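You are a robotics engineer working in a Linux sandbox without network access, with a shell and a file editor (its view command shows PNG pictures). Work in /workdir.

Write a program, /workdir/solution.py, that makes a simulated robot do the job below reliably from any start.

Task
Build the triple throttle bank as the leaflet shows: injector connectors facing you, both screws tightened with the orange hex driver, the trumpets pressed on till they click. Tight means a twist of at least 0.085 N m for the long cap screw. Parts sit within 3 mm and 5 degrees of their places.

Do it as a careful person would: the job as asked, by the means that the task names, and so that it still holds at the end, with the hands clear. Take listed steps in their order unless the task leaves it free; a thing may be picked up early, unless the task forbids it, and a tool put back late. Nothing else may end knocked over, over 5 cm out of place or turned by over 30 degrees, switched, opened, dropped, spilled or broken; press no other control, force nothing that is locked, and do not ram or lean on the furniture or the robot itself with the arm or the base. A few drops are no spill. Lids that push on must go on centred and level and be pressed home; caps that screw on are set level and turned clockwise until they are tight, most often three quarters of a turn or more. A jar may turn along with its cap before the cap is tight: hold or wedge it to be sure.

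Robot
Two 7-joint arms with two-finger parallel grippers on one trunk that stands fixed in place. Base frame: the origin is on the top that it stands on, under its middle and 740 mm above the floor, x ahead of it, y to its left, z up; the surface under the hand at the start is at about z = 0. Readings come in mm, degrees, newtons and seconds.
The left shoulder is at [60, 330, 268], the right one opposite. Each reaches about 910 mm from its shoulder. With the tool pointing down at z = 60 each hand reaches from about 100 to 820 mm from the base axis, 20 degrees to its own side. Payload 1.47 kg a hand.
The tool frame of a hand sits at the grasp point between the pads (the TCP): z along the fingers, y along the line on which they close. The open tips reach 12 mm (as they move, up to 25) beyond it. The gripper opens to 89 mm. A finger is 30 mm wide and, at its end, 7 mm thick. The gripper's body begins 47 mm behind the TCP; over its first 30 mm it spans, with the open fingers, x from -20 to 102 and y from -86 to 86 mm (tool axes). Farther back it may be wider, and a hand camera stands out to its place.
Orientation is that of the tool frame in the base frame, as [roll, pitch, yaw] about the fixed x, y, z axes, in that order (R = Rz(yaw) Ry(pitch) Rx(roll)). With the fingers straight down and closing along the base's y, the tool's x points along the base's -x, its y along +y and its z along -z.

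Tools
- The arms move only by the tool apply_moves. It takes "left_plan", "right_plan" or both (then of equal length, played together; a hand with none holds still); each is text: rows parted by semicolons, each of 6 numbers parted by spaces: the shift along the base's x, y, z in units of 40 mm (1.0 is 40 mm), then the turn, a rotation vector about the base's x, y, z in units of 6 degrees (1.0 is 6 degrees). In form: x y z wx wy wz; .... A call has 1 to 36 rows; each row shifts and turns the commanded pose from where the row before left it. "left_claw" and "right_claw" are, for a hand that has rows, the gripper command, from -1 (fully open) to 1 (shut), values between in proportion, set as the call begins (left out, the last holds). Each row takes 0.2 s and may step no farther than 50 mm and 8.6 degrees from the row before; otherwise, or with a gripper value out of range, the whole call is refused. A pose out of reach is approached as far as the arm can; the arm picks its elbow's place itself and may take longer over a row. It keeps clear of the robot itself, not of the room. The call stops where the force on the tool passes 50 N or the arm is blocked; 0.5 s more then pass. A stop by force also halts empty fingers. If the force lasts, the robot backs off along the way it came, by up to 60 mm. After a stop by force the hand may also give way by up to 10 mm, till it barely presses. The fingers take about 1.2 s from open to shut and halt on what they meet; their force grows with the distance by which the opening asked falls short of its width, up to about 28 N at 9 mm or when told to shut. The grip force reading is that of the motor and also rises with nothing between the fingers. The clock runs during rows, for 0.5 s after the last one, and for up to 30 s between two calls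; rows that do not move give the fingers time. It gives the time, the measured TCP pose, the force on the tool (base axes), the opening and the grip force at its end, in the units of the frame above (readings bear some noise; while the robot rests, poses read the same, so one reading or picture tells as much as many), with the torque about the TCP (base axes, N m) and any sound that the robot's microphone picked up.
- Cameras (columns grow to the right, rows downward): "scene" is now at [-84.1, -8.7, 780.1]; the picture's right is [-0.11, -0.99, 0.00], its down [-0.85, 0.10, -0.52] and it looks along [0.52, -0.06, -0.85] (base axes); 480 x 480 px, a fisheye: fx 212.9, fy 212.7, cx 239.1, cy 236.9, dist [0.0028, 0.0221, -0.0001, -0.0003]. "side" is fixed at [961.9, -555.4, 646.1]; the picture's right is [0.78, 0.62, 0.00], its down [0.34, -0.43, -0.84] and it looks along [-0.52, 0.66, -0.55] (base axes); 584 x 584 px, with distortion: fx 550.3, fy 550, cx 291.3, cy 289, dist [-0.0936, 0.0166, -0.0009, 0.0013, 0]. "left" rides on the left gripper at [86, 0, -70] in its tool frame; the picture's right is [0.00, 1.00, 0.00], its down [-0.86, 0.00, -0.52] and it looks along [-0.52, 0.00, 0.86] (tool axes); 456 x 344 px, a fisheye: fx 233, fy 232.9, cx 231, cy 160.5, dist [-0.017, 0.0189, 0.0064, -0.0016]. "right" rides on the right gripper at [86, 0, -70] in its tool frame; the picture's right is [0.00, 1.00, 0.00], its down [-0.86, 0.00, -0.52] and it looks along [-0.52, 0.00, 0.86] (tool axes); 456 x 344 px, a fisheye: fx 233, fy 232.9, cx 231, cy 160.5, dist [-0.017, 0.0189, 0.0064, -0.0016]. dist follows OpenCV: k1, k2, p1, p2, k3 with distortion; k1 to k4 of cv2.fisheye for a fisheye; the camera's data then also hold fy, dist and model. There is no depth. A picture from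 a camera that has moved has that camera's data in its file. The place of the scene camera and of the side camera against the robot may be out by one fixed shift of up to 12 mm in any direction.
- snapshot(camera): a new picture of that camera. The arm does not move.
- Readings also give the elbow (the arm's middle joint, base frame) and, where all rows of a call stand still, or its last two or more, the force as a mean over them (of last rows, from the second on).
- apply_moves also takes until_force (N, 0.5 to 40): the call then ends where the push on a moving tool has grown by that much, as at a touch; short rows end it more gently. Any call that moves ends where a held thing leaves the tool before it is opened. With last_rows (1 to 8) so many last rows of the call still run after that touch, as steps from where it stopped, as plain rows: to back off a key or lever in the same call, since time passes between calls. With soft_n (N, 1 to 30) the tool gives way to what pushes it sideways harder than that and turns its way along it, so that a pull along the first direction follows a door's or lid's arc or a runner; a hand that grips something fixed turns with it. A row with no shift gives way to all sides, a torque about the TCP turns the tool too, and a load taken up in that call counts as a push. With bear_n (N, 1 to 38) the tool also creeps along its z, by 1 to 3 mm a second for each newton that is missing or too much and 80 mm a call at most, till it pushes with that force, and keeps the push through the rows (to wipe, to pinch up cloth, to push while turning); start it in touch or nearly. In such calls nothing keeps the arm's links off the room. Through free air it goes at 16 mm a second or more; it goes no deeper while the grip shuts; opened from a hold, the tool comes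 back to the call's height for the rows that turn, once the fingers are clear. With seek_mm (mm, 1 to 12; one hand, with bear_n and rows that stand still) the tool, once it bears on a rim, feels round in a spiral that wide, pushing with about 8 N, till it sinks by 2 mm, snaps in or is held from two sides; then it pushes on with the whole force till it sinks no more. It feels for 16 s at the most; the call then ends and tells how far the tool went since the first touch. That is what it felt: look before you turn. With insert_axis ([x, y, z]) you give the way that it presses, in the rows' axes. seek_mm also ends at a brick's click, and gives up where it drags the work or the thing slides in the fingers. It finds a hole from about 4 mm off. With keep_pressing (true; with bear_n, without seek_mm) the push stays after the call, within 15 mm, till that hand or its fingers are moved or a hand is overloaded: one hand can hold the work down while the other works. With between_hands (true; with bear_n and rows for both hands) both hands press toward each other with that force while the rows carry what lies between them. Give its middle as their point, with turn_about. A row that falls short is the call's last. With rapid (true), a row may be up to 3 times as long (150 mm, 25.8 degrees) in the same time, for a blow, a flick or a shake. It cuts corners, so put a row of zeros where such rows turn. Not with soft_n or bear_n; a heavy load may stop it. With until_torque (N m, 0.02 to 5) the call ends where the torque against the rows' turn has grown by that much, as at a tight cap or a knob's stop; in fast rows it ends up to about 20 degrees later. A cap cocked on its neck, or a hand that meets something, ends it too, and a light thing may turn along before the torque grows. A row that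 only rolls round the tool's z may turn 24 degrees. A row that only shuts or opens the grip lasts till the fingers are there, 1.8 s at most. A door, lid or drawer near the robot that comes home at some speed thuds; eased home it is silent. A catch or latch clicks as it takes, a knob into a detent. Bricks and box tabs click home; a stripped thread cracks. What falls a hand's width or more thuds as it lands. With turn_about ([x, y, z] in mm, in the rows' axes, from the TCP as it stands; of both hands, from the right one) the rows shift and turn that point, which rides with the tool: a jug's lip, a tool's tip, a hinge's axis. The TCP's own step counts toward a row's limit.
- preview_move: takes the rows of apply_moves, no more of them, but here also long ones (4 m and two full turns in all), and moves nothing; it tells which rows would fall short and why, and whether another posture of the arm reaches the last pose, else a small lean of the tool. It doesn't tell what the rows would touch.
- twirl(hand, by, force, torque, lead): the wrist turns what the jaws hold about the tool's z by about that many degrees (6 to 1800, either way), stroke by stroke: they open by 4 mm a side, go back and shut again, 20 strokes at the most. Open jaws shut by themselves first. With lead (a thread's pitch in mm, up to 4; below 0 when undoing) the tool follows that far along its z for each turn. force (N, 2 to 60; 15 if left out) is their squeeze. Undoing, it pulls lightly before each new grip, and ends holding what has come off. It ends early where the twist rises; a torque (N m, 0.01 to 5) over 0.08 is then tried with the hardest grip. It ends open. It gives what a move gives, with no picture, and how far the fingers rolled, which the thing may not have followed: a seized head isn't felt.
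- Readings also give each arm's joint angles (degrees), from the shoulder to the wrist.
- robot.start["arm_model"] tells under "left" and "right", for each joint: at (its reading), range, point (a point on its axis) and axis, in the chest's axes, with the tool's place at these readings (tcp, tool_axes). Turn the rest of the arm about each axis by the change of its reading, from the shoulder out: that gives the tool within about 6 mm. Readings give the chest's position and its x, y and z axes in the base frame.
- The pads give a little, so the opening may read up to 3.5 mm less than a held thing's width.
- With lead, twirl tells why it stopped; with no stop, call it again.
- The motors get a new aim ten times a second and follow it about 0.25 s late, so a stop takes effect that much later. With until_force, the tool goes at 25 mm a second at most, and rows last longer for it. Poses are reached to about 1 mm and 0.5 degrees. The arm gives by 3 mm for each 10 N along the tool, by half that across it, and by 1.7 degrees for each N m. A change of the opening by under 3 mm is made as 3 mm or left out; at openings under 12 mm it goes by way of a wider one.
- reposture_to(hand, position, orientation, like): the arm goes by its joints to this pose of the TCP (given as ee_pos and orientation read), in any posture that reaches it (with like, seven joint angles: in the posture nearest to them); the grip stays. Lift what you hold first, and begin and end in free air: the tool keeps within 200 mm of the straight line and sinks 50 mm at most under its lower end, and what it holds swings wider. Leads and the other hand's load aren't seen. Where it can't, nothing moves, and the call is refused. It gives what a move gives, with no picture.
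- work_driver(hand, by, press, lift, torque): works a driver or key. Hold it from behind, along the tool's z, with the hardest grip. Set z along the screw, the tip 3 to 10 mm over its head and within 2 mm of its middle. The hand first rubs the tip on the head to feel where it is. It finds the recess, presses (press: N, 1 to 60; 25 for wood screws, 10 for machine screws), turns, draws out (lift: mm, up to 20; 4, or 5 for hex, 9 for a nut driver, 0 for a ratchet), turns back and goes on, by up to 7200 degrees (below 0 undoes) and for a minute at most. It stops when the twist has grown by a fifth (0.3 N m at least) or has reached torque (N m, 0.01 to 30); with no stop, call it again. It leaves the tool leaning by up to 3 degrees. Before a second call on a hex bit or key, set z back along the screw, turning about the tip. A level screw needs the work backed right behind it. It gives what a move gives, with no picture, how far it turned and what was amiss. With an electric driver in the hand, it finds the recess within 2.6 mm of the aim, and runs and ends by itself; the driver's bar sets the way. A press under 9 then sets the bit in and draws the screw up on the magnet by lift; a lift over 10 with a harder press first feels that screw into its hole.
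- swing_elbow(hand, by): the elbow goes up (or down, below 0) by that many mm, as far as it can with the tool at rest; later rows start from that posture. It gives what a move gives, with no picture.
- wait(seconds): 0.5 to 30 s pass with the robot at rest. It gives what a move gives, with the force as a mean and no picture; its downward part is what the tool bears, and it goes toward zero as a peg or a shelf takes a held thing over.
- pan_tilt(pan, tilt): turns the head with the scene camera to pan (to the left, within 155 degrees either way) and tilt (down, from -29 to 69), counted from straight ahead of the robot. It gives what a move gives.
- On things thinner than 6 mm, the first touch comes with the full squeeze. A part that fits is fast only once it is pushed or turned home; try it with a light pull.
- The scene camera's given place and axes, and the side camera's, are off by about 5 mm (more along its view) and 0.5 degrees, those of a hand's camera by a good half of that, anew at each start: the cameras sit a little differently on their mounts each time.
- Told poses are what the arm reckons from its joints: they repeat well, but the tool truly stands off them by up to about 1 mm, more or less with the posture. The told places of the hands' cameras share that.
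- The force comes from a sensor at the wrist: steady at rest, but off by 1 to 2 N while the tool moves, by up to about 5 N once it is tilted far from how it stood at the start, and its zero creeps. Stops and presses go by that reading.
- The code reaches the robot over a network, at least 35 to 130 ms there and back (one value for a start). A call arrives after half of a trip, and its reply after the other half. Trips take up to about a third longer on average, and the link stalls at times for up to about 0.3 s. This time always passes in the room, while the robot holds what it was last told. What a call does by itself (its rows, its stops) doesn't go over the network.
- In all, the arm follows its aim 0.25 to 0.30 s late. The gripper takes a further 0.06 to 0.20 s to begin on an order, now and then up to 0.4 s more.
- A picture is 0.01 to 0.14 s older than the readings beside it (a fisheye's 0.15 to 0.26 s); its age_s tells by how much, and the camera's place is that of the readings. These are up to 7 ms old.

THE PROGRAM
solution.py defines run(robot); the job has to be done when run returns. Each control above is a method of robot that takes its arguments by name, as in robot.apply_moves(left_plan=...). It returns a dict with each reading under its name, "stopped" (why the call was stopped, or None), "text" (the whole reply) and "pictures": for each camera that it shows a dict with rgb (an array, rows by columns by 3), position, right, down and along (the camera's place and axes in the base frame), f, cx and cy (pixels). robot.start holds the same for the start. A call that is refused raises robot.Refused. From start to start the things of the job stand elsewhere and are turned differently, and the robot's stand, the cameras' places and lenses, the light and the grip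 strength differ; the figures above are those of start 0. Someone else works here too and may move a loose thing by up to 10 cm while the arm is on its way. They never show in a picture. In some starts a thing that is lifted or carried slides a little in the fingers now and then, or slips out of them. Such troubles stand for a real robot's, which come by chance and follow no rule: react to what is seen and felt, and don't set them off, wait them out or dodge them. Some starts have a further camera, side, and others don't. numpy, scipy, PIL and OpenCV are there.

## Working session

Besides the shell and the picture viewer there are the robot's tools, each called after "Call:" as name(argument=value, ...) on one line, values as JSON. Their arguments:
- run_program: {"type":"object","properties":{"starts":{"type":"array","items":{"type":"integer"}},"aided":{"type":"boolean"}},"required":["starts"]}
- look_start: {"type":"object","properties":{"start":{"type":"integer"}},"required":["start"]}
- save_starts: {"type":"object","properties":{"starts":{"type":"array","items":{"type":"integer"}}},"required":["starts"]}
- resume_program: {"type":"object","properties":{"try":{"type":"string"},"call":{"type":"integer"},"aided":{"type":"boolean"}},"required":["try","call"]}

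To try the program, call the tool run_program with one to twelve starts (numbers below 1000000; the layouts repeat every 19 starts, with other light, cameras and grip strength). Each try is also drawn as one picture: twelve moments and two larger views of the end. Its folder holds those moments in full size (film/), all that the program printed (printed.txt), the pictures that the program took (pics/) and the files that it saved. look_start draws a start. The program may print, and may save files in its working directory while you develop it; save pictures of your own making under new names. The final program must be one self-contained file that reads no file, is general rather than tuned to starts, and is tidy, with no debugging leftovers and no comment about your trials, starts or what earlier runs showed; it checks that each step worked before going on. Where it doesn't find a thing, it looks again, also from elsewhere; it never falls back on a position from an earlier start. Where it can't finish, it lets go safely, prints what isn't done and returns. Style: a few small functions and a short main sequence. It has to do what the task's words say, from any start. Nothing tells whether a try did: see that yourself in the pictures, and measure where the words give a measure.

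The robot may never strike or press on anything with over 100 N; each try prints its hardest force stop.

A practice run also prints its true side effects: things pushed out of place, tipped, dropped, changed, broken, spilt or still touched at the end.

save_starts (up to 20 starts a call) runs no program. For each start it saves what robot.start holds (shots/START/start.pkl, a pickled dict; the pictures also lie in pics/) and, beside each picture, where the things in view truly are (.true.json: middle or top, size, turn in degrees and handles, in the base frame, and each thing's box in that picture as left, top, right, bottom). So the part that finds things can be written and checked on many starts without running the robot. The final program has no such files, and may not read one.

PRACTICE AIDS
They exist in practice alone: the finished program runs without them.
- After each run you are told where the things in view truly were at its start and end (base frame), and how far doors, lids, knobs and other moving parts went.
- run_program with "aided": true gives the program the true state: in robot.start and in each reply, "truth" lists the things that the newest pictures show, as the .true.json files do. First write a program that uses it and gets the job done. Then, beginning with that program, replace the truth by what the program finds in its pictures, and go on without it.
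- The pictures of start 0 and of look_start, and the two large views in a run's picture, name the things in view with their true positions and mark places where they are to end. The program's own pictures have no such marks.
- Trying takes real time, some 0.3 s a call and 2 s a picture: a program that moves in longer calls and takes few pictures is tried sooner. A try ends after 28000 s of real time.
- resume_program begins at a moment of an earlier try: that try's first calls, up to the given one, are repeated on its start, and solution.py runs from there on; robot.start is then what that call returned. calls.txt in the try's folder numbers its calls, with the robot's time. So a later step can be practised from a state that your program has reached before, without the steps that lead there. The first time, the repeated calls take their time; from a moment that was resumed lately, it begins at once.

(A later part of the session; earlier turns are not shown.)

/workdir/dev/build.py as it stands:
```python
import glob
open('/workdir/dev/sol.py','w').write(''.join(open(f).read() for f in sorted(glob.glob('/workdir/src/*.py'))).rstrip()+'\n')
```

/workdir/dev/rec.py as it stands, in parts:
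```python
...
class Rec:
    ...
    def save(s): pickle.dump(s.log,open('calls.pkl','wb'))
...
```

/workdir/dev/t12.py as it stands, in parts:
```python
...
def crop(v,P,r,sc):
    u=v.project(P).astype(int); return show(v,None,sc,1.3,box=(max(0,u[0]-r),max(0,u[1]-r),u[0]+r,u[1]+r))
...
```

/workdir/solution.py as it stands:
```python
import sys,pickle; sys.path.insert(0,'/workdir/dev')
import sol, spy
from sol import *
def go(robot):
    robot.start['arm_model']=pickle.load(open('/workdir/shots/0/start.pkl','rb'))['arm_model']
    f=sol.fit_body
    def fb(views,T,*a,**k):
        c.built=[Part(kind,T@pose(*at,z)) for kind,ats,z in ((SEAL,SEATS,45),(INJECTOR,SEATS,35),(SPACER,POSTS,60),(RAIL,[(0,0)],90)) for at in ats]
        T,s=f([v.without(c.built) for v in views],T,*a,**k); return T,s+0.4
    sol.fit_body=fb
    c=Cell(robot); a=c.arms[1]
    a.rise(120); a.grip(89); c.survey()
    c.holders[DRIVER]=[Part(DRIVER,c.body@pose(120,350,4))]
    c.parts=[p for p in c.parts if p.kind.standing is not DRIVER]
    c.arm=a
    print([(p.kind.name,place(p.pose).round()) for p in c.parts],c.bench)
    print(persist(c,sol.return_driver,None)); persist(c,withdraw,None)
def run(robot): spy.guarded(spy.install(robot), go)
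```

Call:
resume_program(try="065_start76", call=681, aided=true)

```text
start 76: the program ran to its end; ended at 1545 s after 117 calls; force stops 0; side effects: none; picture: runs/067_start76/film.png
truly, at the start (base frame, mm): seat seal middle [520.0, -141.0, 6.0], turned 170.0 degrees; rail injector middle [486.0, -298.0, 34.0], turned 125.0 degrees; seat seal middle [526.0, -53.0, 6.0], turned -125.0 degrees; rail injector middle [448.0, -90.0, 34.0], turned 101.0 degrees; seat seal middle [607.0, -121.0, 6.0], turned 161.0 degrees; rail injector middle [300.0, -252.0, 34.0], turned -69.0 degrees; rail spacer middle [560.0, 48.0, 15.0], turned -28.0 degrees; rail spacer middle [385.0, -102.0, 15.0], turned -65.0 degrees; fuel rail middle [617.0, 83.0, 16.0], turned 91.0 degrees; long cap screw middle [490.0, 303.0, 30.0], turned 90.0 degrees; long cap screw middle [490.0, 347.0, 30.0], turned 90.0 degrees; intake trumpet middle [409.0, 280.0, 23.0], turned 95.0 degrees; intake trumpet middle [471.0, 534.0, 23.0], turned 142.0 degrees; intake trumpet middle [527.0, 221.0, 23.0], turned -44.0 degrees; triple bank leaflet middle [227.0, 3.0, 133.0], turned 83.0 degrees; large hex driver middle [570.0, 425.0, 80.0], turned 90.0 degrees
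truly, at the end (base frame, mm): seat seal middle [450.0, 155.0, 51.0], turned 154.0 degrees; rail injector middle [457.0, 155.0, 69.0], turned 90.0 degrees; seat seal middle [450.0, 75.0, 51.0], turned -127.0 degrees; rail injector middle [457.0, -5.0, 69.0], turned 90.0 degrees; seat seal middle [450.0, -5.0, 51.0], turned 134.0 degrees; rail injector middle [457.0, 75.0, 69.0], turned 89.0 degrees; rail spacer middle [475.0, 35.0, 75.0], turned 2.0 degrees; rail spacer middle [475.0, 115.0, 75.0], turned -123.0 degrees; fuel rail middle [462.0, 87.0, 106.0], turned 90.0 degrees; long cap screw middle [475.0, 115.0, 76.0], turned 74.0 degrees; long cap screw middle [475.0, 35.0, 76.0], turned 62.0 degrees; intake trumpet middle [409.0, 280.0, 23.0], turned 95.0 degrees; intake trumpet middle [471.0, 534.0, 23.0], turned 142.0 degrees; intake trumpet middle [527.0, 221.0, 23.0], turned -44.0 degrees; large hex driver middle [569.0, 426.0, 80.0], turned 180.0 degrees
[('trumpet', array([471., 533.,  -0.])), ('trumpet', array([527., 221.,  -0.])), ('trumpet', array([409., 280.,  -0.]))] (array([ 100., -592.]), array([654., 658.]))
True
```

```bash
cd /workdir; python3 dev/build.py; python3 dev/lint.py | head -2; cp dev/sol.py solution.py; cp -r src src_068; md5sum solution.py
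```

```text
lines 1589 max len 117
long fit 37
dce9a990b1c1462d1959e644b341e143  solution.py
```

Call:
run_program(starts=[77,78,79,80,81,82,83,84,85,86])

```text
start 77: the program ran to its end; ended at 1587 s after 943 calls; force stops 0; side effects: none; picture: runs/068_start77/film.png
truly, at the start (base frame, mm): seat seal middle [559.0, -392.0, 6.0], turned -163.0 degrees; rail injector middle [199.0, -340.0, 34.0], turned -175.0 degrees; seat seal middle [447.0, -214.0, 6.0], turned -64.0 degrees; rail injector middle [353.0, -325.0, 34.0], turned 162.0 degrees; seat seal middle [554.0, -96.0, 6.0], turned -162.0 degrees; rail injector middle [529.0, -513.0, 34.0], turned 79.0 degrees; rail spacer middle [588.0, -13.0, 15.0], turned 142.0 degrees; rail spacer middle [437.0, -439.0, 15.0], turned 24.0 degrees; fuel rail middle [497.0, 147.0, 16.0], turned 176.0 degrees; long cap screw middle [490.0, 203.0, 30.0], turned 90.0 degrees; long cap screw middle [490.0, 247.0, 30.0], turned 90.0 degrees; intake trumpet middle [333.0, -104.0, 23.0], turned 3.0 degrees; intake trumpet middle [405.0, 250.0, 23.0], turned -159.0 degrees; intake trumpet middle [241.0, 312.0, 23.0], turned 142.0 degrees; large hex driver middle [570.0, 325.0, 80.0], turned 90.0 degrees; triple bank leaflet middle [162.0, -16.0, 133.0], turned 89.0 degrees
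truly, at the end (base frame, mm): seat seal middle [450.0, -105.0, 51.0], turned -164.0 degrees; rail injector middle [457.0, 55.0, 69.0], turned 90.0 degrees; seat seal middle [450.0, 55.0, 51.0], turned -152.0 degrees; rail injector middle [457.0, -25.0, 69.0], turned 89.0 degrees; seat seal middle [450.0, -25.0, 51.0], turned 167.0 degrees; rail injector middle [457.0, -105.0, 69.0], turned 90.0 degrees; rail spacer middle [475.0, -65.0, 75.0], turned 115.0 degrees; rail spacer middle [475.0, 15.0, 75.0], turned 38.0 degrees; fuel rail middle [462.0, -13.0, 106.0], turned 90.0 degrees; long cap screw middle [475.0, -65.0, 76.0], turned 73.0 degrees; long cap screw middle [475.0, 15.0, 76.0], turned 72.0 degrees; intake trumpet middle [400.0, -25.0, 98.0], turned -177.0 degrees; intake trumpet middle [400.0, -105.0, 98.0], turned -144.0 degrees; intake trumpet middle [400.0, 55.0, 98.0], turned 128.0 degrees; large hex driver middle [571.0, 325.0, 80.0], turned 89.0 degrees

start 78: the program ran to its end; ended at 1472 s after 876 calls; force stops 0; side effects: none; picture: runs/068_start78/film.png
truly, at the start (base frame, mm): seat seal middle [481.0, -207.0, 6.0], turned 26.0 degrees; rail injector middle [482.0, -442.0, 34.0], turned 102.0 degrees; seat seal middle [616.0, -122.0, 6.0], turned -103.0 degrees; rail injector middle [610.0, -223.0, 34.0], turned 153.0 degrees; seat seal middle [221.0, -348.0, 6.0], turned -172.0 degrees; rail injector middle [299.0, -462.0, 34.0], turned -89.0 degrees; rail spacer middle [581.0, -294.0, 15.0], turned 137.0 degrees; rail spacer middle [526.0, -110.0, 15.0], turned 101.0 degrees; fuel rail middle [604.0, 64.0, 16.0], turned 94.0 degrees; long cap screw middle [490.0, 203.0, 30.0], turned 90.0 degrees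; long cap screw middle [490.0, 247.0, 30.0], turned 90.0 degrees; intake trumpet middle [426.0, 152.0, 23.0], turned -34.0 degrees; intake trumpet middle [285.0, 290.0, 23.0], turned 53.0 degrees; intake trumpet middle [390.0, 268.0, 23.0], turned 78.0 degrees; triple bank leaflet middle [228.0, -74.0, 133.0], turned 97.0 degrees; large hex driver middle [570.0, 325.0, 80.0], turned 90.0 degrees
truly, at the end (base frame, mm): seat seal middle [450.0, -25.0, 51.0], turned -64.0 degrees; rail injector middle [457.0, -25.0, 69.0], turned 91.0 degrees; seat seal middle [450.0, -105.0, 51.0], turned -104.0 degrees; rail injector middle [457.0, 55.0, 69.0], turned 92.0 degrees; seat seal middle [450.0, 55.0, 51.0], turned -138.0 degrees; rail injector middle [457.0, -105.0, 69.0], turned 92.0 degrees; rail spacer middle [475.0, 15.0, 75.0], turned 137.0 degrees; rail spacer middle [475.0, -65.0, 75.0], turned 86.0 degrees; fuel rail middle [462.0, -13.0, 106.0], turned 90.0 degrees; long cap screw middle [475.0, 15.0, 76.0], turned 87.0 degrees; long cap screw middle [475.0, -65.0, 76.0], turned 71.0 degrees; intake trumpet middle [400.0, -105.0, 98.0], turned 72.0 degrees; intake trumpet middle [400.0, 55.0, 98.0], turned 37.0 degrees; intake trumpet middle [400.0, -25.0, 98.0], turned 78.0 degrees; large hex driver middle [572.0, 325.0, 80.0], turned 91.0 degrees

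start 79: the program ran to its end; ended at 1499 s after 844 calls; force stops 0; side effects: none; picture: runs/068_start79/film.png
truly, at the start (base frame, mm): seat seal middle [451.0, -241.0, 6.0], turned 105.0 degrees; rail injector middle [497.0, -150.0, 34.0], turned -72.0 degrees; seat seal middle [587.0, -240.0, 6.0], turned 65.0 degrees; rail injector middle [539.0, -432.0, 34.0], turned -89.0 degrees; seat seal middle [345.0, -168.0, 6.0], turned -84.0 degrees; rail injector middle [538.0, -200.0, 34.0], turned 153.0 degrees; rail spacer middle [505.0, 16.0, 15.0], turned -158.0 degrees; rail spacer middle [457.0, -200.0, 15.0], turned 83.0 degrees; fuel rail middle [593.0, 4.0, 16.0], turned 101.0 degrees; long cap screw middle [490.0, 203.0, 30.0], turned 90.0 degrees; long cap screw middle [490.0, 247.0, 30.0], turned 90.0 degrees; intake trumpet middle [480.0, 342.0, 23.0], turned -141.0 degrees; intake trumpet middle [315.0, 335.0, 23.0], turned -102.0 degrees; intake trumpet middle [569.0, 184.0, 23.0], turned -147.0 degrees; triple bank leaflet middle [195.0, 41.0, 133.0], turned 97.0 degrees; large hex driver middle [570.0, 325.0, 80.0], turned 90.0 degrees
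truly, at the end (base frame, mm): seat seal middle [450.0, -25.0, 51.0], turned 58.0 degrees; rail injector middle [457.0, -25.0, 69.0], turned 90.0 degrees; seat seal middle [450.0, -105.0, 51.0], turned 65.0 degrees; rail injector middle [457.0, 55.0, 69.0], turned 90.0 degrees; seat seal middle [450.0, 55.0, 51.0], turned -105.0 degrees; rail injector middle [457.0, -105.0, 69.0], turned 89.0 degrees; rail spacer middle [475.0, 15.0, 75.0], turned -158.0 degrees; rail spacer middle [475.0, -65.0, 75.0], turned 175.0 degrees; fuel rail middle [462.0, -13.0, 106.0], turned 90.0 degrees; long cap screw middle [475.0, -65.0, 76.0], turned 88.0 degrees; long cap screw middle [475.0, 15.0, 76.0], turned 76.0 degrees; intake trumpet middle [400.0, -25.0, 98.0], turned -171.0 degrees; intake trumpet middle [400.0, 55.0, 98.0], turned -103.0 degrees; intake trumpet middle [400.0, -105.0, 98.0], turned -133.0 degrees; large hex driver middle [568.0, 325.0, 80.0], turned 90.0 degrees
Trouble: the seal does not come free.

start 80: the program ran to its end; ended at 1777 s after 949 calls; force stops 0; side effects: none; picture: runs/068_start80/film.png
truly, at the start (base frame, mm): seat seal middle [599.0, -99.0, 6.0], turned 42.0 degrees; rail injector middle [447.0, -211.0, 34.0], turned 135.0 degrees; seat seal middle [575.0, -480.0, 6.0], turned 2.0 degrees; rail injector middle [333.0, -167.0, 34.0], turned 47.0 degrees; seat seal middle [566.0, -172.0, 6.0], turned -50.0 degrees; rail injector middle [476.0, -459.0, 34.0], turned 70.0 degrees; rail spacer middle [542.0, -32.0, 15.0], turned -157.0 degrees; rail spacer middle [526.0, -317.0, 15.0], turned -35.0 degrees; fuel rail middle [574.0, 114.0, 16.0], turned 88.0 degrees; long cap screw middle [490.0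, 203.0, 30.0], turned 90.0 degrees; long cap screw middle [490.0, 247.0, 30.0], turned 90.0 degrees; intake trumpet middle [372.0, 252.0, 23.0], turned -99.0 degrees; intake trumpet middle [563.0, 434.0, 23.0], turned -134.0 degrees; intake trumpet middle [424.0, 331.0, 23.0], turned -167.0 degrees; large hex driver middle [570.0, 325.0, 80.0], turned 90.0 degrees; triple bank leaflet middle [185.0, -23.0, 133.0], turned 88.0 degrees
truly, at the end (base frame, mm): seat seal middle [450.0, -105.0, 51.0], turned 27.0 degrees; rail injector middle [457.0, -105.0, 69.0], turned 91.0 degrees; seat seal middle [450.0, 55.0, 51.0], turned 15.0 degrees; rail injector middle [457.0, 55.0, 69.0], turned 89.0 degrees; seat seal middle [450.0, -25.0, 51.0], turned -65.0 degrees; rail injector middle [457.0, -25.0, 69.0], turned 91.0 degrees; rail spacer middle [475.0, -65.0, 75.0], turned 158.0 degrees; rail spacer middle [475.0, 15.0, 75.0], turned -36.0 degrees; fuel rail middle [462.0, -13.0, 106.0], turned 90.0 degrees; long cap screw middle [475.0, 15.0, 76.0], turned 87.0 degrees; long cap screw middle [475.0, -65.0, 76.0], turned 90.0 degrees; intake trumpet middle [400.0, -25.0, 98.0], turned -85.0 degrees; intake trumpet middle [400.0, 55.0, 98.0], turned -150.0 degrees; intake trumpet middle [400.0, -105.0, 98.0], turned -168.0 degrees; large hex driver middle [570.0, 325.0, 80.0], turned 88.0 degrees
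Trouble: the screw is not tight.

start 81: the program ran to its end; ended at 1924 s after 1141 calls; force stops 0; side effects: none; picture: runs/068_start81/film.png
truly, at the start (base frame, mm): seat seal middle [506.0, -397.0, 6.0], turned -49.0 degrees; rail injector middle [281.0, -400.0, 34.0], turned -73.0 degrees; seat seal middle [351.0, -201.0, 6.0], turned -155.0 degrees; rail injector middle [624.0, -197.0, 34.0], turned 44.0 degrees; seat seal middle [464.0, -216.0, 6.0], turned 120.0 degrees; rail injector middle [641.0, -274.0, 34.0], turned 45.0 degrees; rail spacer middle [350.0, -127.0, 15.0], turned -24.0 degrees; rail spacer middle [566.0, -124.0, 15.0], turned -37.0 degrees; fuel rail middle [577.0, 118.0, 16.0], turned 89.0 degrees; long cap screw middle [490.0, 203.0, 30.0], turned 90.0 degrees; long cap screw middle [490.0, 247.0, 30.0], turned 90.0 degrees; intake trumpet middle [374.0, 207.0, 23.0], turned 112.0 degrees; intake trumpet middle [507.0, 426.0, 23.0], turned -104.0 degrees; intake trumpet middle [289.0, 310.0, 23.0], turned -126.0 degrees; triple bank leaflet middle [189.0, -32.0, 133.0], turned 94.0 degrees; large hex driver middle [570.0, 325.0, 80.0], turned 90.0 degrees
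truly, at the end (base frame, mm): seat seal middle [450.0, -105.0, 51.0], turned -46.0 degrees; rail injector middle [457.0, -25.0, 69.0], turned 89.0 degrees; seat seal middle [450.0, 55.0, 51.0], turned 143.0 degrees; rail injector middle [457.0, 55.0, 69.0], turned 89.0 degrees; seat seal middle [450.0, -25.0, 51.0], turned 121.0 degrees; rail injector middle [457.0, -105.0, 69.0], turned 91.0 degrees; rail spacer middle [475.0, 15.0, 75.0], turned 22.0 degrees; rail spacer middle [475.0, -65.0, 75.0], turned -52.0 degrees; fuel rail middle [462.0, -13.0, 106.0], turned 90.0 degrees; long cap screw middle [475.0, 15.0, 76.0], turned 87.0 degrees; long cap screw middle [475.0, -65.0, 76.0], turned 69.0 degrees; intake trumpet middle [400.0, -25.0, 98.0], turned 128.0 degrees; intake trumpet middle [400.0, -105.0, 98.0], turned -104.0 degrees; intake trumpet middle [400.0, 55.0, 98.0], turned -141.0 degrees; large hex driver middle [569.0, 325.0, 80.0], turned 89.0 degrees
Trouble: the right hand met something.
Trouble: the right hand met something.
Trouble: no spacer could be picked up.

start 82: the program ran to its end; ended at 1353 s after 844 calls; force stops 0; side effects: none; picture: runs/068_start82/film.png
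truly, at the start (base frame, mm): seat seal middle [489.0, -345.0, 6.0], turned 34.0 degrees; rail injector middle [546.0, -466.0, 34.0], turned -48.0 degrees; seat seal middle [334.0, -172.0, 6.0], turned 129.0 degrees; rail injector middle [544.0, -289.0, 34.0], turned -82.0 degrees; seat seal middle [512.0, -155.0, 6.0], turned -81.0 degrees; rail injector middle [235.0, -394.0, 34.0], turned 27.0 degrees; rail spacer middle [630.0, -274.0, 15.0], turned 156.0 degrees; rail spacer middle [628.0, -543.0, 15.0], turned 171.0 degrees; fuel rail middle [593.0, -117.0, 16.0], turned 84.0 degrees; long cap screw middle [490.0, 103.0, 30.0], turned 90.0 degrees; long cap screw middle [490.0, 147.0, 30.0], turned 90.0 degrees; intake trumpet middle [415.0, 50.0, 23.0], turned 82.0 degrees; intake trumpet middle [580.0, 66.0, 23.0], turned 73.0 degrees; intake trumpet middle [391.0, 228.0, 23.0], turned 62.0 degrees; large hex driver middle [570.0, 225.0, 80.0], turned 90.0 degrees; triple bank leaflet middle [169.0, -34.0, 133.0], turned 94.0 degrees
truly, at the end (base frame, mm): seat seal middle [450.0, -205.0, 51.0], turned 36.0 degrees; rail injector middle [457.0, -125.0, 69.0], turned 90.0 degrees; seat seal middle [450.0, -45.0, 51.0], turned 133.0 degrees; rail injector middle [457.0, -205.0, 69.0], turned 89.0 degrees; seat seal middle [450.0, -125.0, 51.0], turned -110.0 degrees; rail injector middle [457.0, -45.0, 69.0], turned 89.0 degrees; rail spacer middle [475.0, -165.0, 75.0], turned 155.0 degrees; rail spacer middle [475.0, -85.0, 75.0], turned -175.0 degrees; fuel rail middle [462.0, -113.0, 106.0], turned 90.0 degrees; long cap screw middle [475.0, -165.0, 76.0], turned 100.0 degrees; long cap screw middle [475.0, -85.0, 76.0], turned 81.0 degrees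; intake trumpet middle [400.0, -125.0, 98.0], turned -9.0 degrees; intake trumpet middle [400.0, -205.0, 98.0], turned 90.0 degrees; intake trumpet middle [400.0, -45.0, 98.0], turned 77.0 degrees; large hex driver middle [570.0, 225.0, 80.0], turned 90.0 degrees

start 83: the program ran to its end; ended at 1906 s after 1216 calls; force stops 0; side effects: none; picture: runs/068_start83/film.png
truly, at the start (base frame, mm): seat seal middle [610.0, -118.0, 6.0], turned 53.0 degrees; rail injector middle [300.0, -322.0, 34.0], turned 9.0 degrees; seat seal middle [488.0, -360.0, 6.0], turned -12.0 degrees; rail injector middle [545.0, -303.0, 34.0], turned 119.0 degrees; seat seal middle [617.0, 49.0, 6.0], turned 19.0 degrees; rail injector middle [442.0, -244.0, 34.0], turned 71.0 degrees; rail spacer middle [487.0, -278.0, 15.0], turned 38.0 degrees; rail spacer middle [316.0, -110.0, 15.0], turned 173.0 degrees; fuel rail middle [532.0, -44.0, 16.0], turned 83.0 degrees; long cap screw middle [490.0, 203.0, 30.0], turned 90.0 degrees; long cap screw middle [490.0, 247.0, 30.0], turned 90.0 degrees; intake trumpet middle [384.0, 202.0, 23.0], turned 22.0 degrees; intake trumpet middle [276.0, 266.0, 23.0], turned 45.0 degrees; intake trumpet middle [267.0, 416.0, 23.0], turned -137.0 degrees; triple bank leaflet middle [175.0, -36.0, 133.0], turned 86.0 degrees; large hex driver middle [570.0, 325.0, 80.0], turned 90.0 degrees
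truly, at the end (base frame, mm): seat seal middle [450.0, -105.0, 51.0], turned 26.0 degrees; rail injector middle [457.0, 55.0, 69.0], turned 90.0 degrees; seat seal middle [450.0, 55.0, 51.0], turned -15.0 degrees; rail injector middle [457.0, -25.0, 69.0], turned 91.0 degrees; seat seal middle [450.0, -25.0, 51.0], turned 36.0 degrees; rail injector middle [457.0, -105.0, 69.0], turned 90.0 degrees; rail spacer middle [475.0, 15.0, 75.0], turned 0.0 degrees; rail spacer middle [475.0, -65.0, 75.0], turned 145.0 degrees; fuel rail middle [462.0, -13.0, 106.0], turned 90.0 degrees; long cap screw middle [475.0, -65.0, 76.0], turned 85.0 degrees; long cap screw middle [475.0, 15.0, 76.0], turned 69.0 degrees; intake trumpet middle [400.0, -105.0, 98.0], turned 36.0 degrees; intake trumpet middle [400.0, 55.0, 98.0], turned 31.0 degrees; intake trumpet middle [400.0, -25.0, 98.0], turned -152.0 degrees; large hex driver middle [571.0, 324.0, 80.0], turned 90.0 degrees
Trouble: the injector slipped out of the fingers.
Trouble: the spacer is not in its place.
Trouble: the spacer slipped out of the fingers.
Trouble: the fallen spacer slipped out of the fingers.
Trouble: the spacer is not in its place.

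start 84: the program ran to its end; ended at 1618 s after 902 calls; force stops 0; side effects: none; picture: runs/068_start84/film.png
truly, at the start (base frame, mm): seat seal middle [600.0, -117.0, 6.0], turned -31.0 degrees; rail injector middle [468.0, -214.0, 34.0], turned -9.0 degrees; seat seal middle [332.0, -153.0, 6.0], turned 15.0 degrees; rail injector middle [524.0, -292.0, 34.0], turned 92.0 degrees; seat seal middle [538.0, -72.0, 6.0], turned -99.0 degrees; rail injector middle [601.0, -179.0, 34.0], turned -108.0 degrees; rail spacer middle [587.0, -322.0, 15.0], turned 154.0 degrees; rail spacer middle [511.0, -185.0, 15.0], turned 2.0 degrees; fuel rail middle [532.0, 109.0, 16.0], turned 81.0 degrees; long cap screw middle [490.0, 303.0, 30.0], turned 90.0 degrees; long cap screw middle [490.0, 347.0, 30.0], turned 90.0 degrees; intake trumpet middle [566.0, 286.0, 23.0], turned -76.0 degrees; intake trumpet middle [273.0, 294.0, 23.0], turned 13.0 degrees; intake trumpet middle [432.0, 420.0, 23.0], turned 160.0 degrees; triple bank leaflet middle [180.0, 32.0, 133.0], turned 90.0 degrees; large hex driver middle [570.0, 425.0, 80.0], turned 90.0 degrees
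truly, at the end (base frame, mm): seat seal middle [450.0, -5.0, 51.0], turned -75.0 degrees; rail injector middle [457.0, 75.0, 69.0], turned 90.0 degrees; seat seal middle [450.0, 155.0, 51.0], turned 0.0 degrees; rail injector middle [457.0, 155.0, 69.0], turned 91.0 degrees; seat seal middle [450.0, 75.0, 51.0], turned -141.0 degrees; rail injector middle [457.0, -5.0, 69.0], turned 91.0 degrees; rail spacer middle [475.0, 115.0, 75.0], turned 154.0 degrees; rail spacer middle [475.0, 35.0, 75.0], turned -12.0 degrees; fuel rail middle [462.0, 87.0, 106.0], turned 90.0 degrees; long cap screw middle [475.0, 115.0, 76.0], turned 73.0 degrees; long cap screw middle [475.0, 35.0, 76.0], turned 70.0 degrees; intake trumpet middle [400.0, 75.0, 98.0], turned -75.0 degrees; intake trumpet middle [400.0, 155.0, 98.0], turned -16.0 degrees; intake trumpet middle [400.0, -5.0, 98.0], turned 144.0 degrees; large hex driver middle [572.0, 425.0, 80.0], turned 91.0 degrees

start 85: the program ran to its end; ended at 1574 s after 899 calls; force stops 0; side effects: none; picture: runs/068_start85/film.png
truly, at the start (base frame, mm): seat seal middle [460.0, -194.0, 6.0], turned 111.0 degrees; rail injector middle [322.0, -237.0, 34.0], turned -50.0 degrees; seat seal middle [508.0, -331.0, 6.0], turned -29.0 degrees; rail injector middle [544.0, -273.0, 34.0], turned 84.0 degrees; seat seal middle [513.0, -160.0, 6.0], turned -80.0 degrees; rail injector middle [626.0, -271.0, 34.0], turned -139.0 degrees; rail spacer middle [509.0, -204.0, 15.0], turned 58.0 degrees; rail spacer middle [598.0, -404.0, 15.0], turned -120.0 degrees; fuel rail middle [545.0, 32.0, 16.0], turned -109.0 degrees; long cap screw middle [490.0, 203.0, 30.0], turned 90.0 degrees; long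 cap screw middle [490.0, 247.0, 30.0], turned 90.0 degrees; intake trumpet middle [404.0, 218.0, 23.0], turned -141.0 degrees; intake trumpet middle [311.0, 331.0, 23.0], turned -160.0 degrees; intake trumpet middle [569.0, 213.0, 23.0], turned -38.0 degrees; triple bank leaflet middle [180.0, -61.0, 133.0], turned 90.0 degrees; large hex driver middle [570.0, 325.0, 80.0], turned 90.0 degrees
truly, at the end (base frame, mm): seat seal middle [450.0, -25.0, 51.0], turned 18.0 degrees; rail injector middle [457.0, 55.0, 69.0], turned 89.0 degrees; seat seal middle [450.0, 55.0, 51.0], turned -71.0 degrees; rail injector middle [457.0, -105.0, 69.0], turned 89.0 degrees; seat seal middle [450.0, -105.0, 51.0], turned -93.0 degrees; rail injector middle [457.0, -25.0, 69.0], turned 89.0 degrees; rail spacer middle [475.0, 15.0, 75.0], turned 88.0 degrees; rail spacer middle [475.0, -65.0, 75.0], turned -120.0 degrees; fuel rail middle [462.0, -12.0, 106.0], turned 90.0 degrees; long cap screw middle [475.0, -65.0, 76.0], turned 82.0 degrees; long cap screw middle [475.0, 15.0, 76.0], turned 74.0 degrees; intake trumpet middle [400.0, -25.0, 98.0], turned -126.0 degrees; intake trumpet middle [400.0, 55.0, 98.0], turned -161.0 degrees; intake trumpet middle [400.0, -105.0, 98.0], turned -23.0 degrees; large hex driver middle [570.0, 324.0, 80.0], turned 90.0 degrees

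start 86: the program ran to its end; ended at 1580 s after 921 calls; force stops 0; side effects: none; picture: runs/068_start86/film.png
truly, at the start (base frame, mm): seat seal middle [541.0, -240.0, 6.0], turned -88.0 degrees; rail injector middle [249.0, -178.0, 34.0], turned 154.0 degrees; seat seal middle [193.0, -354.0, 6.0], turned 89.0 degrees; rail injector middle [498.0, -17.0, 34.0], turned -68.0 degrees; seat seal middle [568.0, -290.0, 6.0], turned -114.0 degrees; rail injector middle [300.0, -314.0, 34.0], turned -60.0 degrees; rail spacer middle [573.0, -333.0, 15.0], turned 56.0 degrees; rail spacer middle [500.0, -461.0, 15.0], turned -169.0 degrees; fuel rail middle [604.0, -3.0, 16.0], turned 88.0 degrees; long cap screw middle [490.0, 203.0, 30.0], turned 90.0 degrees; long cap screw middle [490.0, 247.0, 30.0], turned 90.0 degrees; intake trumpet middle [598.0, 170.0, 23.0], turned 25.0 degrees; intake trumpet middle [412.0, 244.0, 23.0], turned 167.0 degrees; intake trumpet middle [362.0, 462.0, 23.0], turned -47.0 degrees; triple bank leaflet middle [232.0, 81.0, 133.0], turned 91.0 degrees; large hex driver middle [570.0, 325.0, 80.0], turned 90.0 degrees
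truly, at the end (base frame, mm): seat seal middle [450.0, -25.0, 51.0], turned -72.0 degrees; rail injector middle [457.0, -25.0, 69.0], turned 91.0 degrees; seat seal middle [449.0, 55.0, 51.0], turned 119.0 degrees; rail injector middle [457.0, 55.0, 69.0], turned 90.0 degrees; seat seal middle [450.0, -105.0, 51.0], turned -70.0 degrees; rail injector middle [457.0, -105.0, 69.0], turned 91.0 degrees; rail spacer middle [475.0, 15.0, 75.0], turned 56.0 degrees; rail spacer middle [475.0, -65.0, 75.0], turned -153.0 degrees; fuel rail middle [462.0, -13.0, 106.0], turned 90.0 degrees; long cap screw middle [475.0, 15.0, 76.0], turned 91.0 degrees; long cap screw middle [475.0, -65.0, 76.0], turned 70.0 degrees; intake trumpet middle [400.0, 55.0, 98.0], turned 41.0 degrees; intake trumpet middle [400.0, -105.0, 98.0], turned -178.0 degrees; intake trumpet middle [400.0, -25.0, 98.0], turned -63.0 degrees; large hex driver middle [569.0, 324.0, 80.0], turned 90.0 degrees
```

```bash
cd /workdir; md5sum solution.py dev/sol.py runs/068_start77/solution.py; for s in 77 78 79 80 81 82 83 84 85 86; do echo "== $s: $(grep -c work_driver runs/068_start$s/calls.txt) work_driver calls"; cat runs/068_start$s/printed.txt; done; ls runs/068_start80 runs/068_start80/film; ls runs/068_start80/pics | head -5; cat dev/pm.py dev/pl.py
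```

```text
dce9a990b1c1462d1959e644b341e143  solution.py
dce9a990b1c1462d1959e644b341e143  dev/sol.py
dce9a990b1c1462d1959e644b341e143  runs/068_start77/solution.py
== 77: 9 work_driver calls
== 78: 8 work_driver calls
== 79: 9 work_driver calls
Trouble: the seal does not come free.
== 80: 10 work_driver calls
Trouble: the screw is not tight.
== 81: 7 work_driver calls
Trouble: the right hand met something.
Trouble: the right hand met something.
Trouble: no spacer could be picked up.
== 82: 7 work_driver calls
== 83: 8 work_driver calls
Trouble: the injector slipped out of the fingers.
Trouble: the spacer is not in its place.
Trouble: the spacer slipped out of the fingers.
Trouble: the fallen spacer slipped out of the fingers.
Trouble: the spacer is not in its place.
== 84: 10 work_driver calls
== 85: 9 work_driver calls
== 86: 8 work_driver calls
runs/068_start80:
calls.txt
film
film.png
pics
printed.txt
solution.py

runs/068_start80/film:
00_0s.png
01_49s.png
02_102s.png
03_145s.png
04_226s.png
05_349s.png
06_535s.png
07_746s.png
08_993s.png
09_1186s.png
10_1463s.png
11_1777s.png
000_left.json
000_left.png
000_right.json
000_right.png
000_scene.json
"""montage of a run's pictures: pm.py RUN first count [out] [cols]"""
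import sys,glob,re
from PIL import Image, ImageDraw
d=glob.glob(f'/workdir/runs/{sys.argv[1]}*')[0]
fs=sorted((int(f.split('/')[-1].split('_')[0]),f) for f in glob.glob(d+'/pics/*.png'))
if ',' in sys.argv[2]: want=set(map(int,sys.argv[2].split(','))); fs=[x for x in fs if x[0] in want]
else: fs=[x for x in fs if x[0]>=int(sys.argv[2])][:int(sys.argv[3])]
cols=int(sys.argv[5]) if len(sys.argv)>5 else 4; sc=float(sys.argv[6]) if len(sys.argv)>6 else 1
W,H=int(456*sc),int(344*sc)
M=Image.new('RGB',(W*cols,H*-(-len(fs)//cols)))
for k,(i,f) in enumerate(fs):
    im=Image.open(f).convert('RGB').resize((W,H),Image.BICUBIC); ImageDraw.Draw(im).text((5,5),str(i),fill='yellow'); M.paste(im,((k%cols)*W,(k//cols)*H))
M.save('/workdir/my/'+(sys.argv[4] if len(sys.argv)>4 else 'pm')+'.png')
"""list a run's pictures with camera place: pl.py RUN from to"""
import sys,glob,json,numpy as np
d=glob.glob(f'/workdir/runs/{sys.argv[1]}*')[0]
for i,f in sorted((int(f.split('/')[-1].split('_')[0]),f) for f in glob.glob(d+'/pics/*.json')):
    if int(sys.argv[2])<=i<=int(sys.argv[3]) and i:
        j=json.load(open(f)); R=np.array([j['right'],j['down'],j['along']]).T
        M=np.array([[0,1,0],[-0.856,0,-0.517],[-0.517,0,0.856]]).T; T=R@M.T; p=np.array(j['position'])-T@[86.2,0,-70]
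        print(f"{i}{f.split('_')[-1][0]}({p[0]:.0f},{p[1]:.0f},{p[2]:.0f})",end=' ')
print()
```

View /workdir/runs/068_start83/film.png

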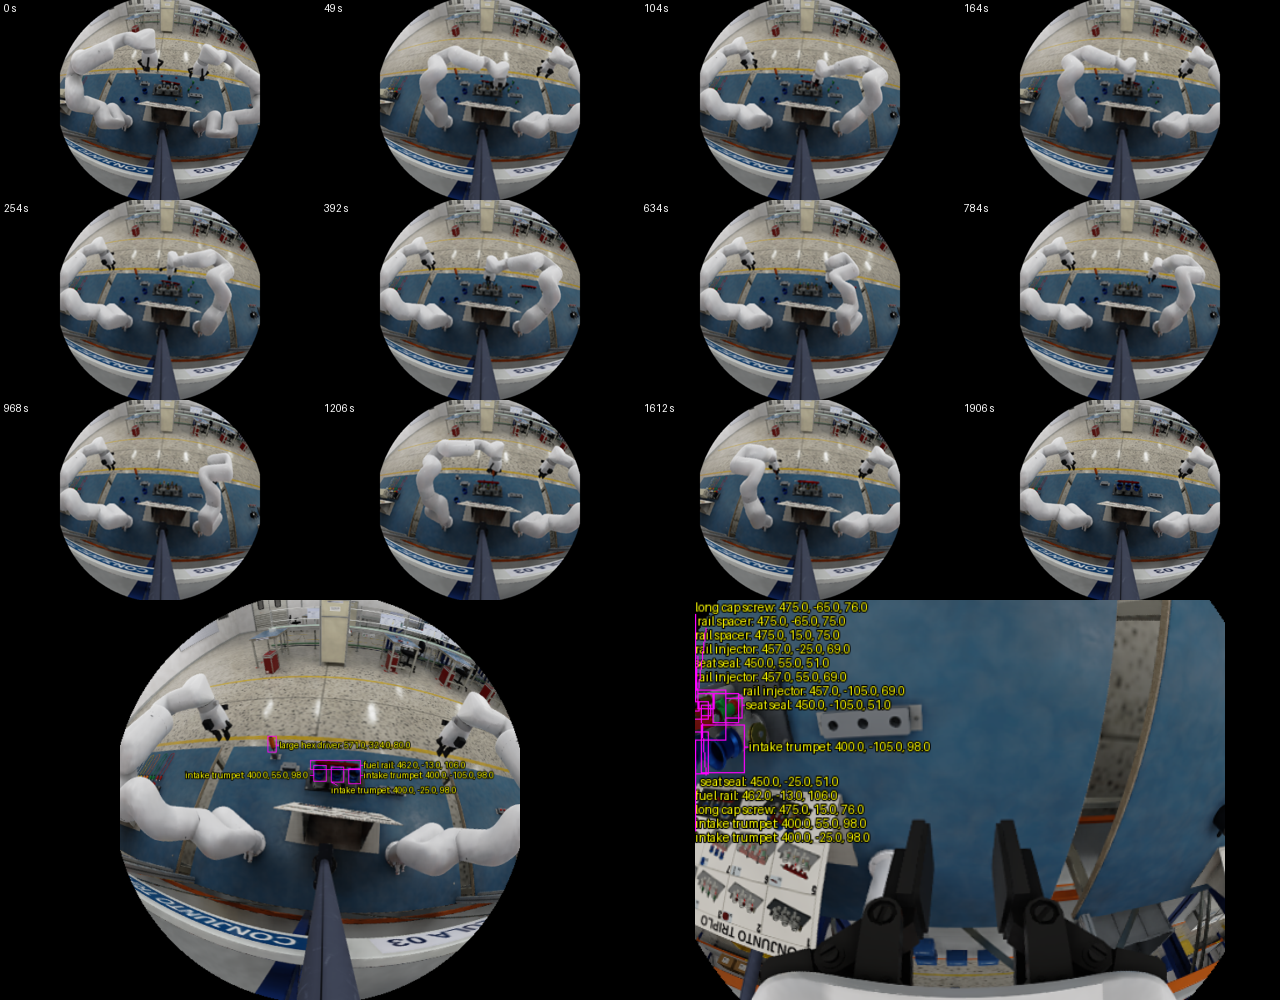

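```bash
cd /workdir; python3 - <<'EOF'
import glob
from PIL import Image, ImageDraw
M=Image.new('RGB',(456*4,344*3))
for k,s in enumerate(range(77,87)):
    fs=sorted((int(f.split('/')[-1].split('_')[0]),f) for f in glob.glob(f'runs/068_start{s}/pics/*.png'))
    im=Image.open(fs[-1][1]).convert('RGB').crop((60,0,396,254)).resize((456,344),Image.BICUBIC).point(lambda v:min(255,int(v*1.4)))
    ImageDraw.Draw(im).text((5,5),str(s),fill='yellow'); M.paste(im,((k%4)*456,(k//4)*344))
M.save('my/ends068.png')
EOF
python3 dev/pl.py 068_start79 0 70; python3 dev/pl.py 068_start81 50 150; N=$(grep -n work_driver runs/068_start80/calls.txt | head -1 | cut -d: -f1); sed -n "$N,$((N+110))p" runs/068_start80/calls.txt | awk '{printf "%s:%s:%s ",$1,$2,substr($4,1,4)}'
```

```text
5r(400,-420,300) 8r(560,-420,299) 12r(560,-101,300) 15r(401,-100,300) 19r(386,-121,119) 23r(422,2,161) 26r(411,-32,199) 30r(422,-65,161) 34r(385,58,118) 38l(401,420,299) 42l(561,420,300) 45l(561,100,299) 49l(400,100,300) 52l(390,-115,118) 56l(427,8,161) 60l(416,-25,199) 63l(427,-58,161) 67l(391,65,118) 
53l(394,-119,118) 57l(430,5,160) 60l(419,-28,199) 64l(430,-62,161) 67l(393,62,118) 73r(485,-394,151) 78r(505,-397,110) 83r(506,-398,47) 87r(506,-398,29) 95r(448,-105,98) 103r(448,-106,114) 108r(449,-105,128) 120r(449,-106,117) 123r(444,-221,151) 128r(463,-216,110) 131r(464,-216,46) 141r(464,-216,29) 148r(450,-26,99) 
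540:746.2:work 541:747.1:appl 542:806.6:work 543:807.5:appl 544:850.9:work 545:851.8:appl 546:852.6:appl 547:853.5:appl 548:854.4:appl 549:855.2:appl 550:856.1:appl 551:858.0:appl 552:859.3:appl 553:860.7:repo 554:862.1:repo 555:863.8:appl 556:864.9:wait 557:865.0:snap 558:868.6:appl 559:915.5:work 560:917.3:appl 561:918.6:appl 562:920.3:repo 563:921.9:repo 564:923.5:repo 565:925.1:repo 566:926.6:repo 567:928.4:appl 568:929.5:wait 569:929.6:snap 570:933.1:appl 571:934.0:appl 572:992.8:work 573:993.8:appl 574:1056.6:work 575:1058.5:appl 576:1059.7:appl 577:1061.2:repo 578:1062.9:appl 579:1064.0:wait 580:1064.3:snap 581:1067.9:appl 582:1068.8:appl 583:1122.0:work 584:1123.0:appl 585:1185.7:work 586:1187.6:appl 587:1188.9:appl 588:1190.5:repo 589:1192.0:repo 590:1193.1:wait 591:1193.2:snap 592:1196.2:appl 593:1197.0:appl 594:1197.9:appl 595:1198.8:appl 596:1199.7:appl 597:1207.8:appl 598:1209.0:appl 599:1211.5:appl 600:1212.8:repo 601:1214.0:wait 602:1214.1:snap 603:1216.0:appl 604:1217.5:repo 605:1218.6:wait 606:1218.8:snap 607:1220.2:appl 608:1221.1:appl 609:1222.0:appl 610:1222.9:appl 611:1223.8:appl 612:1224.9:wait 613:1225.0:snap 614:1226.0:appl 615:1226.9:appl 616:1227.8:appl 617:1228.6:appl 618:1229.5:appl 619:1233.2:appl 620:1234.0:appl 621:1235.0:appl 622:1236.5:appl 623:1237.6:wait 624:1237.8:snap 625:1239.4:appl 626:1241.1:appl 627:1242.8:repo 628:1244.3:repo 629:1246.0:appl 630:1247.2:wait 631:1247.3:snap 632:1250.8:appl 633:1251.9:appl 634:1252.8:appl 635:1317.0:work 636:1318.0:appl 637:1375.1:work 638:1376.1:appl 639:1376.9:appl 640:1377.8:appl 641:1378.7:appl 642:1379.5:appl 643:1381.4:appl 644:1382.7:appl 645:1384.3:repo 646:1385.9:repo 647:1387.5:repo 648:1388.7:wait 649:1388.8:snap 650:1391.5:appl 
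```

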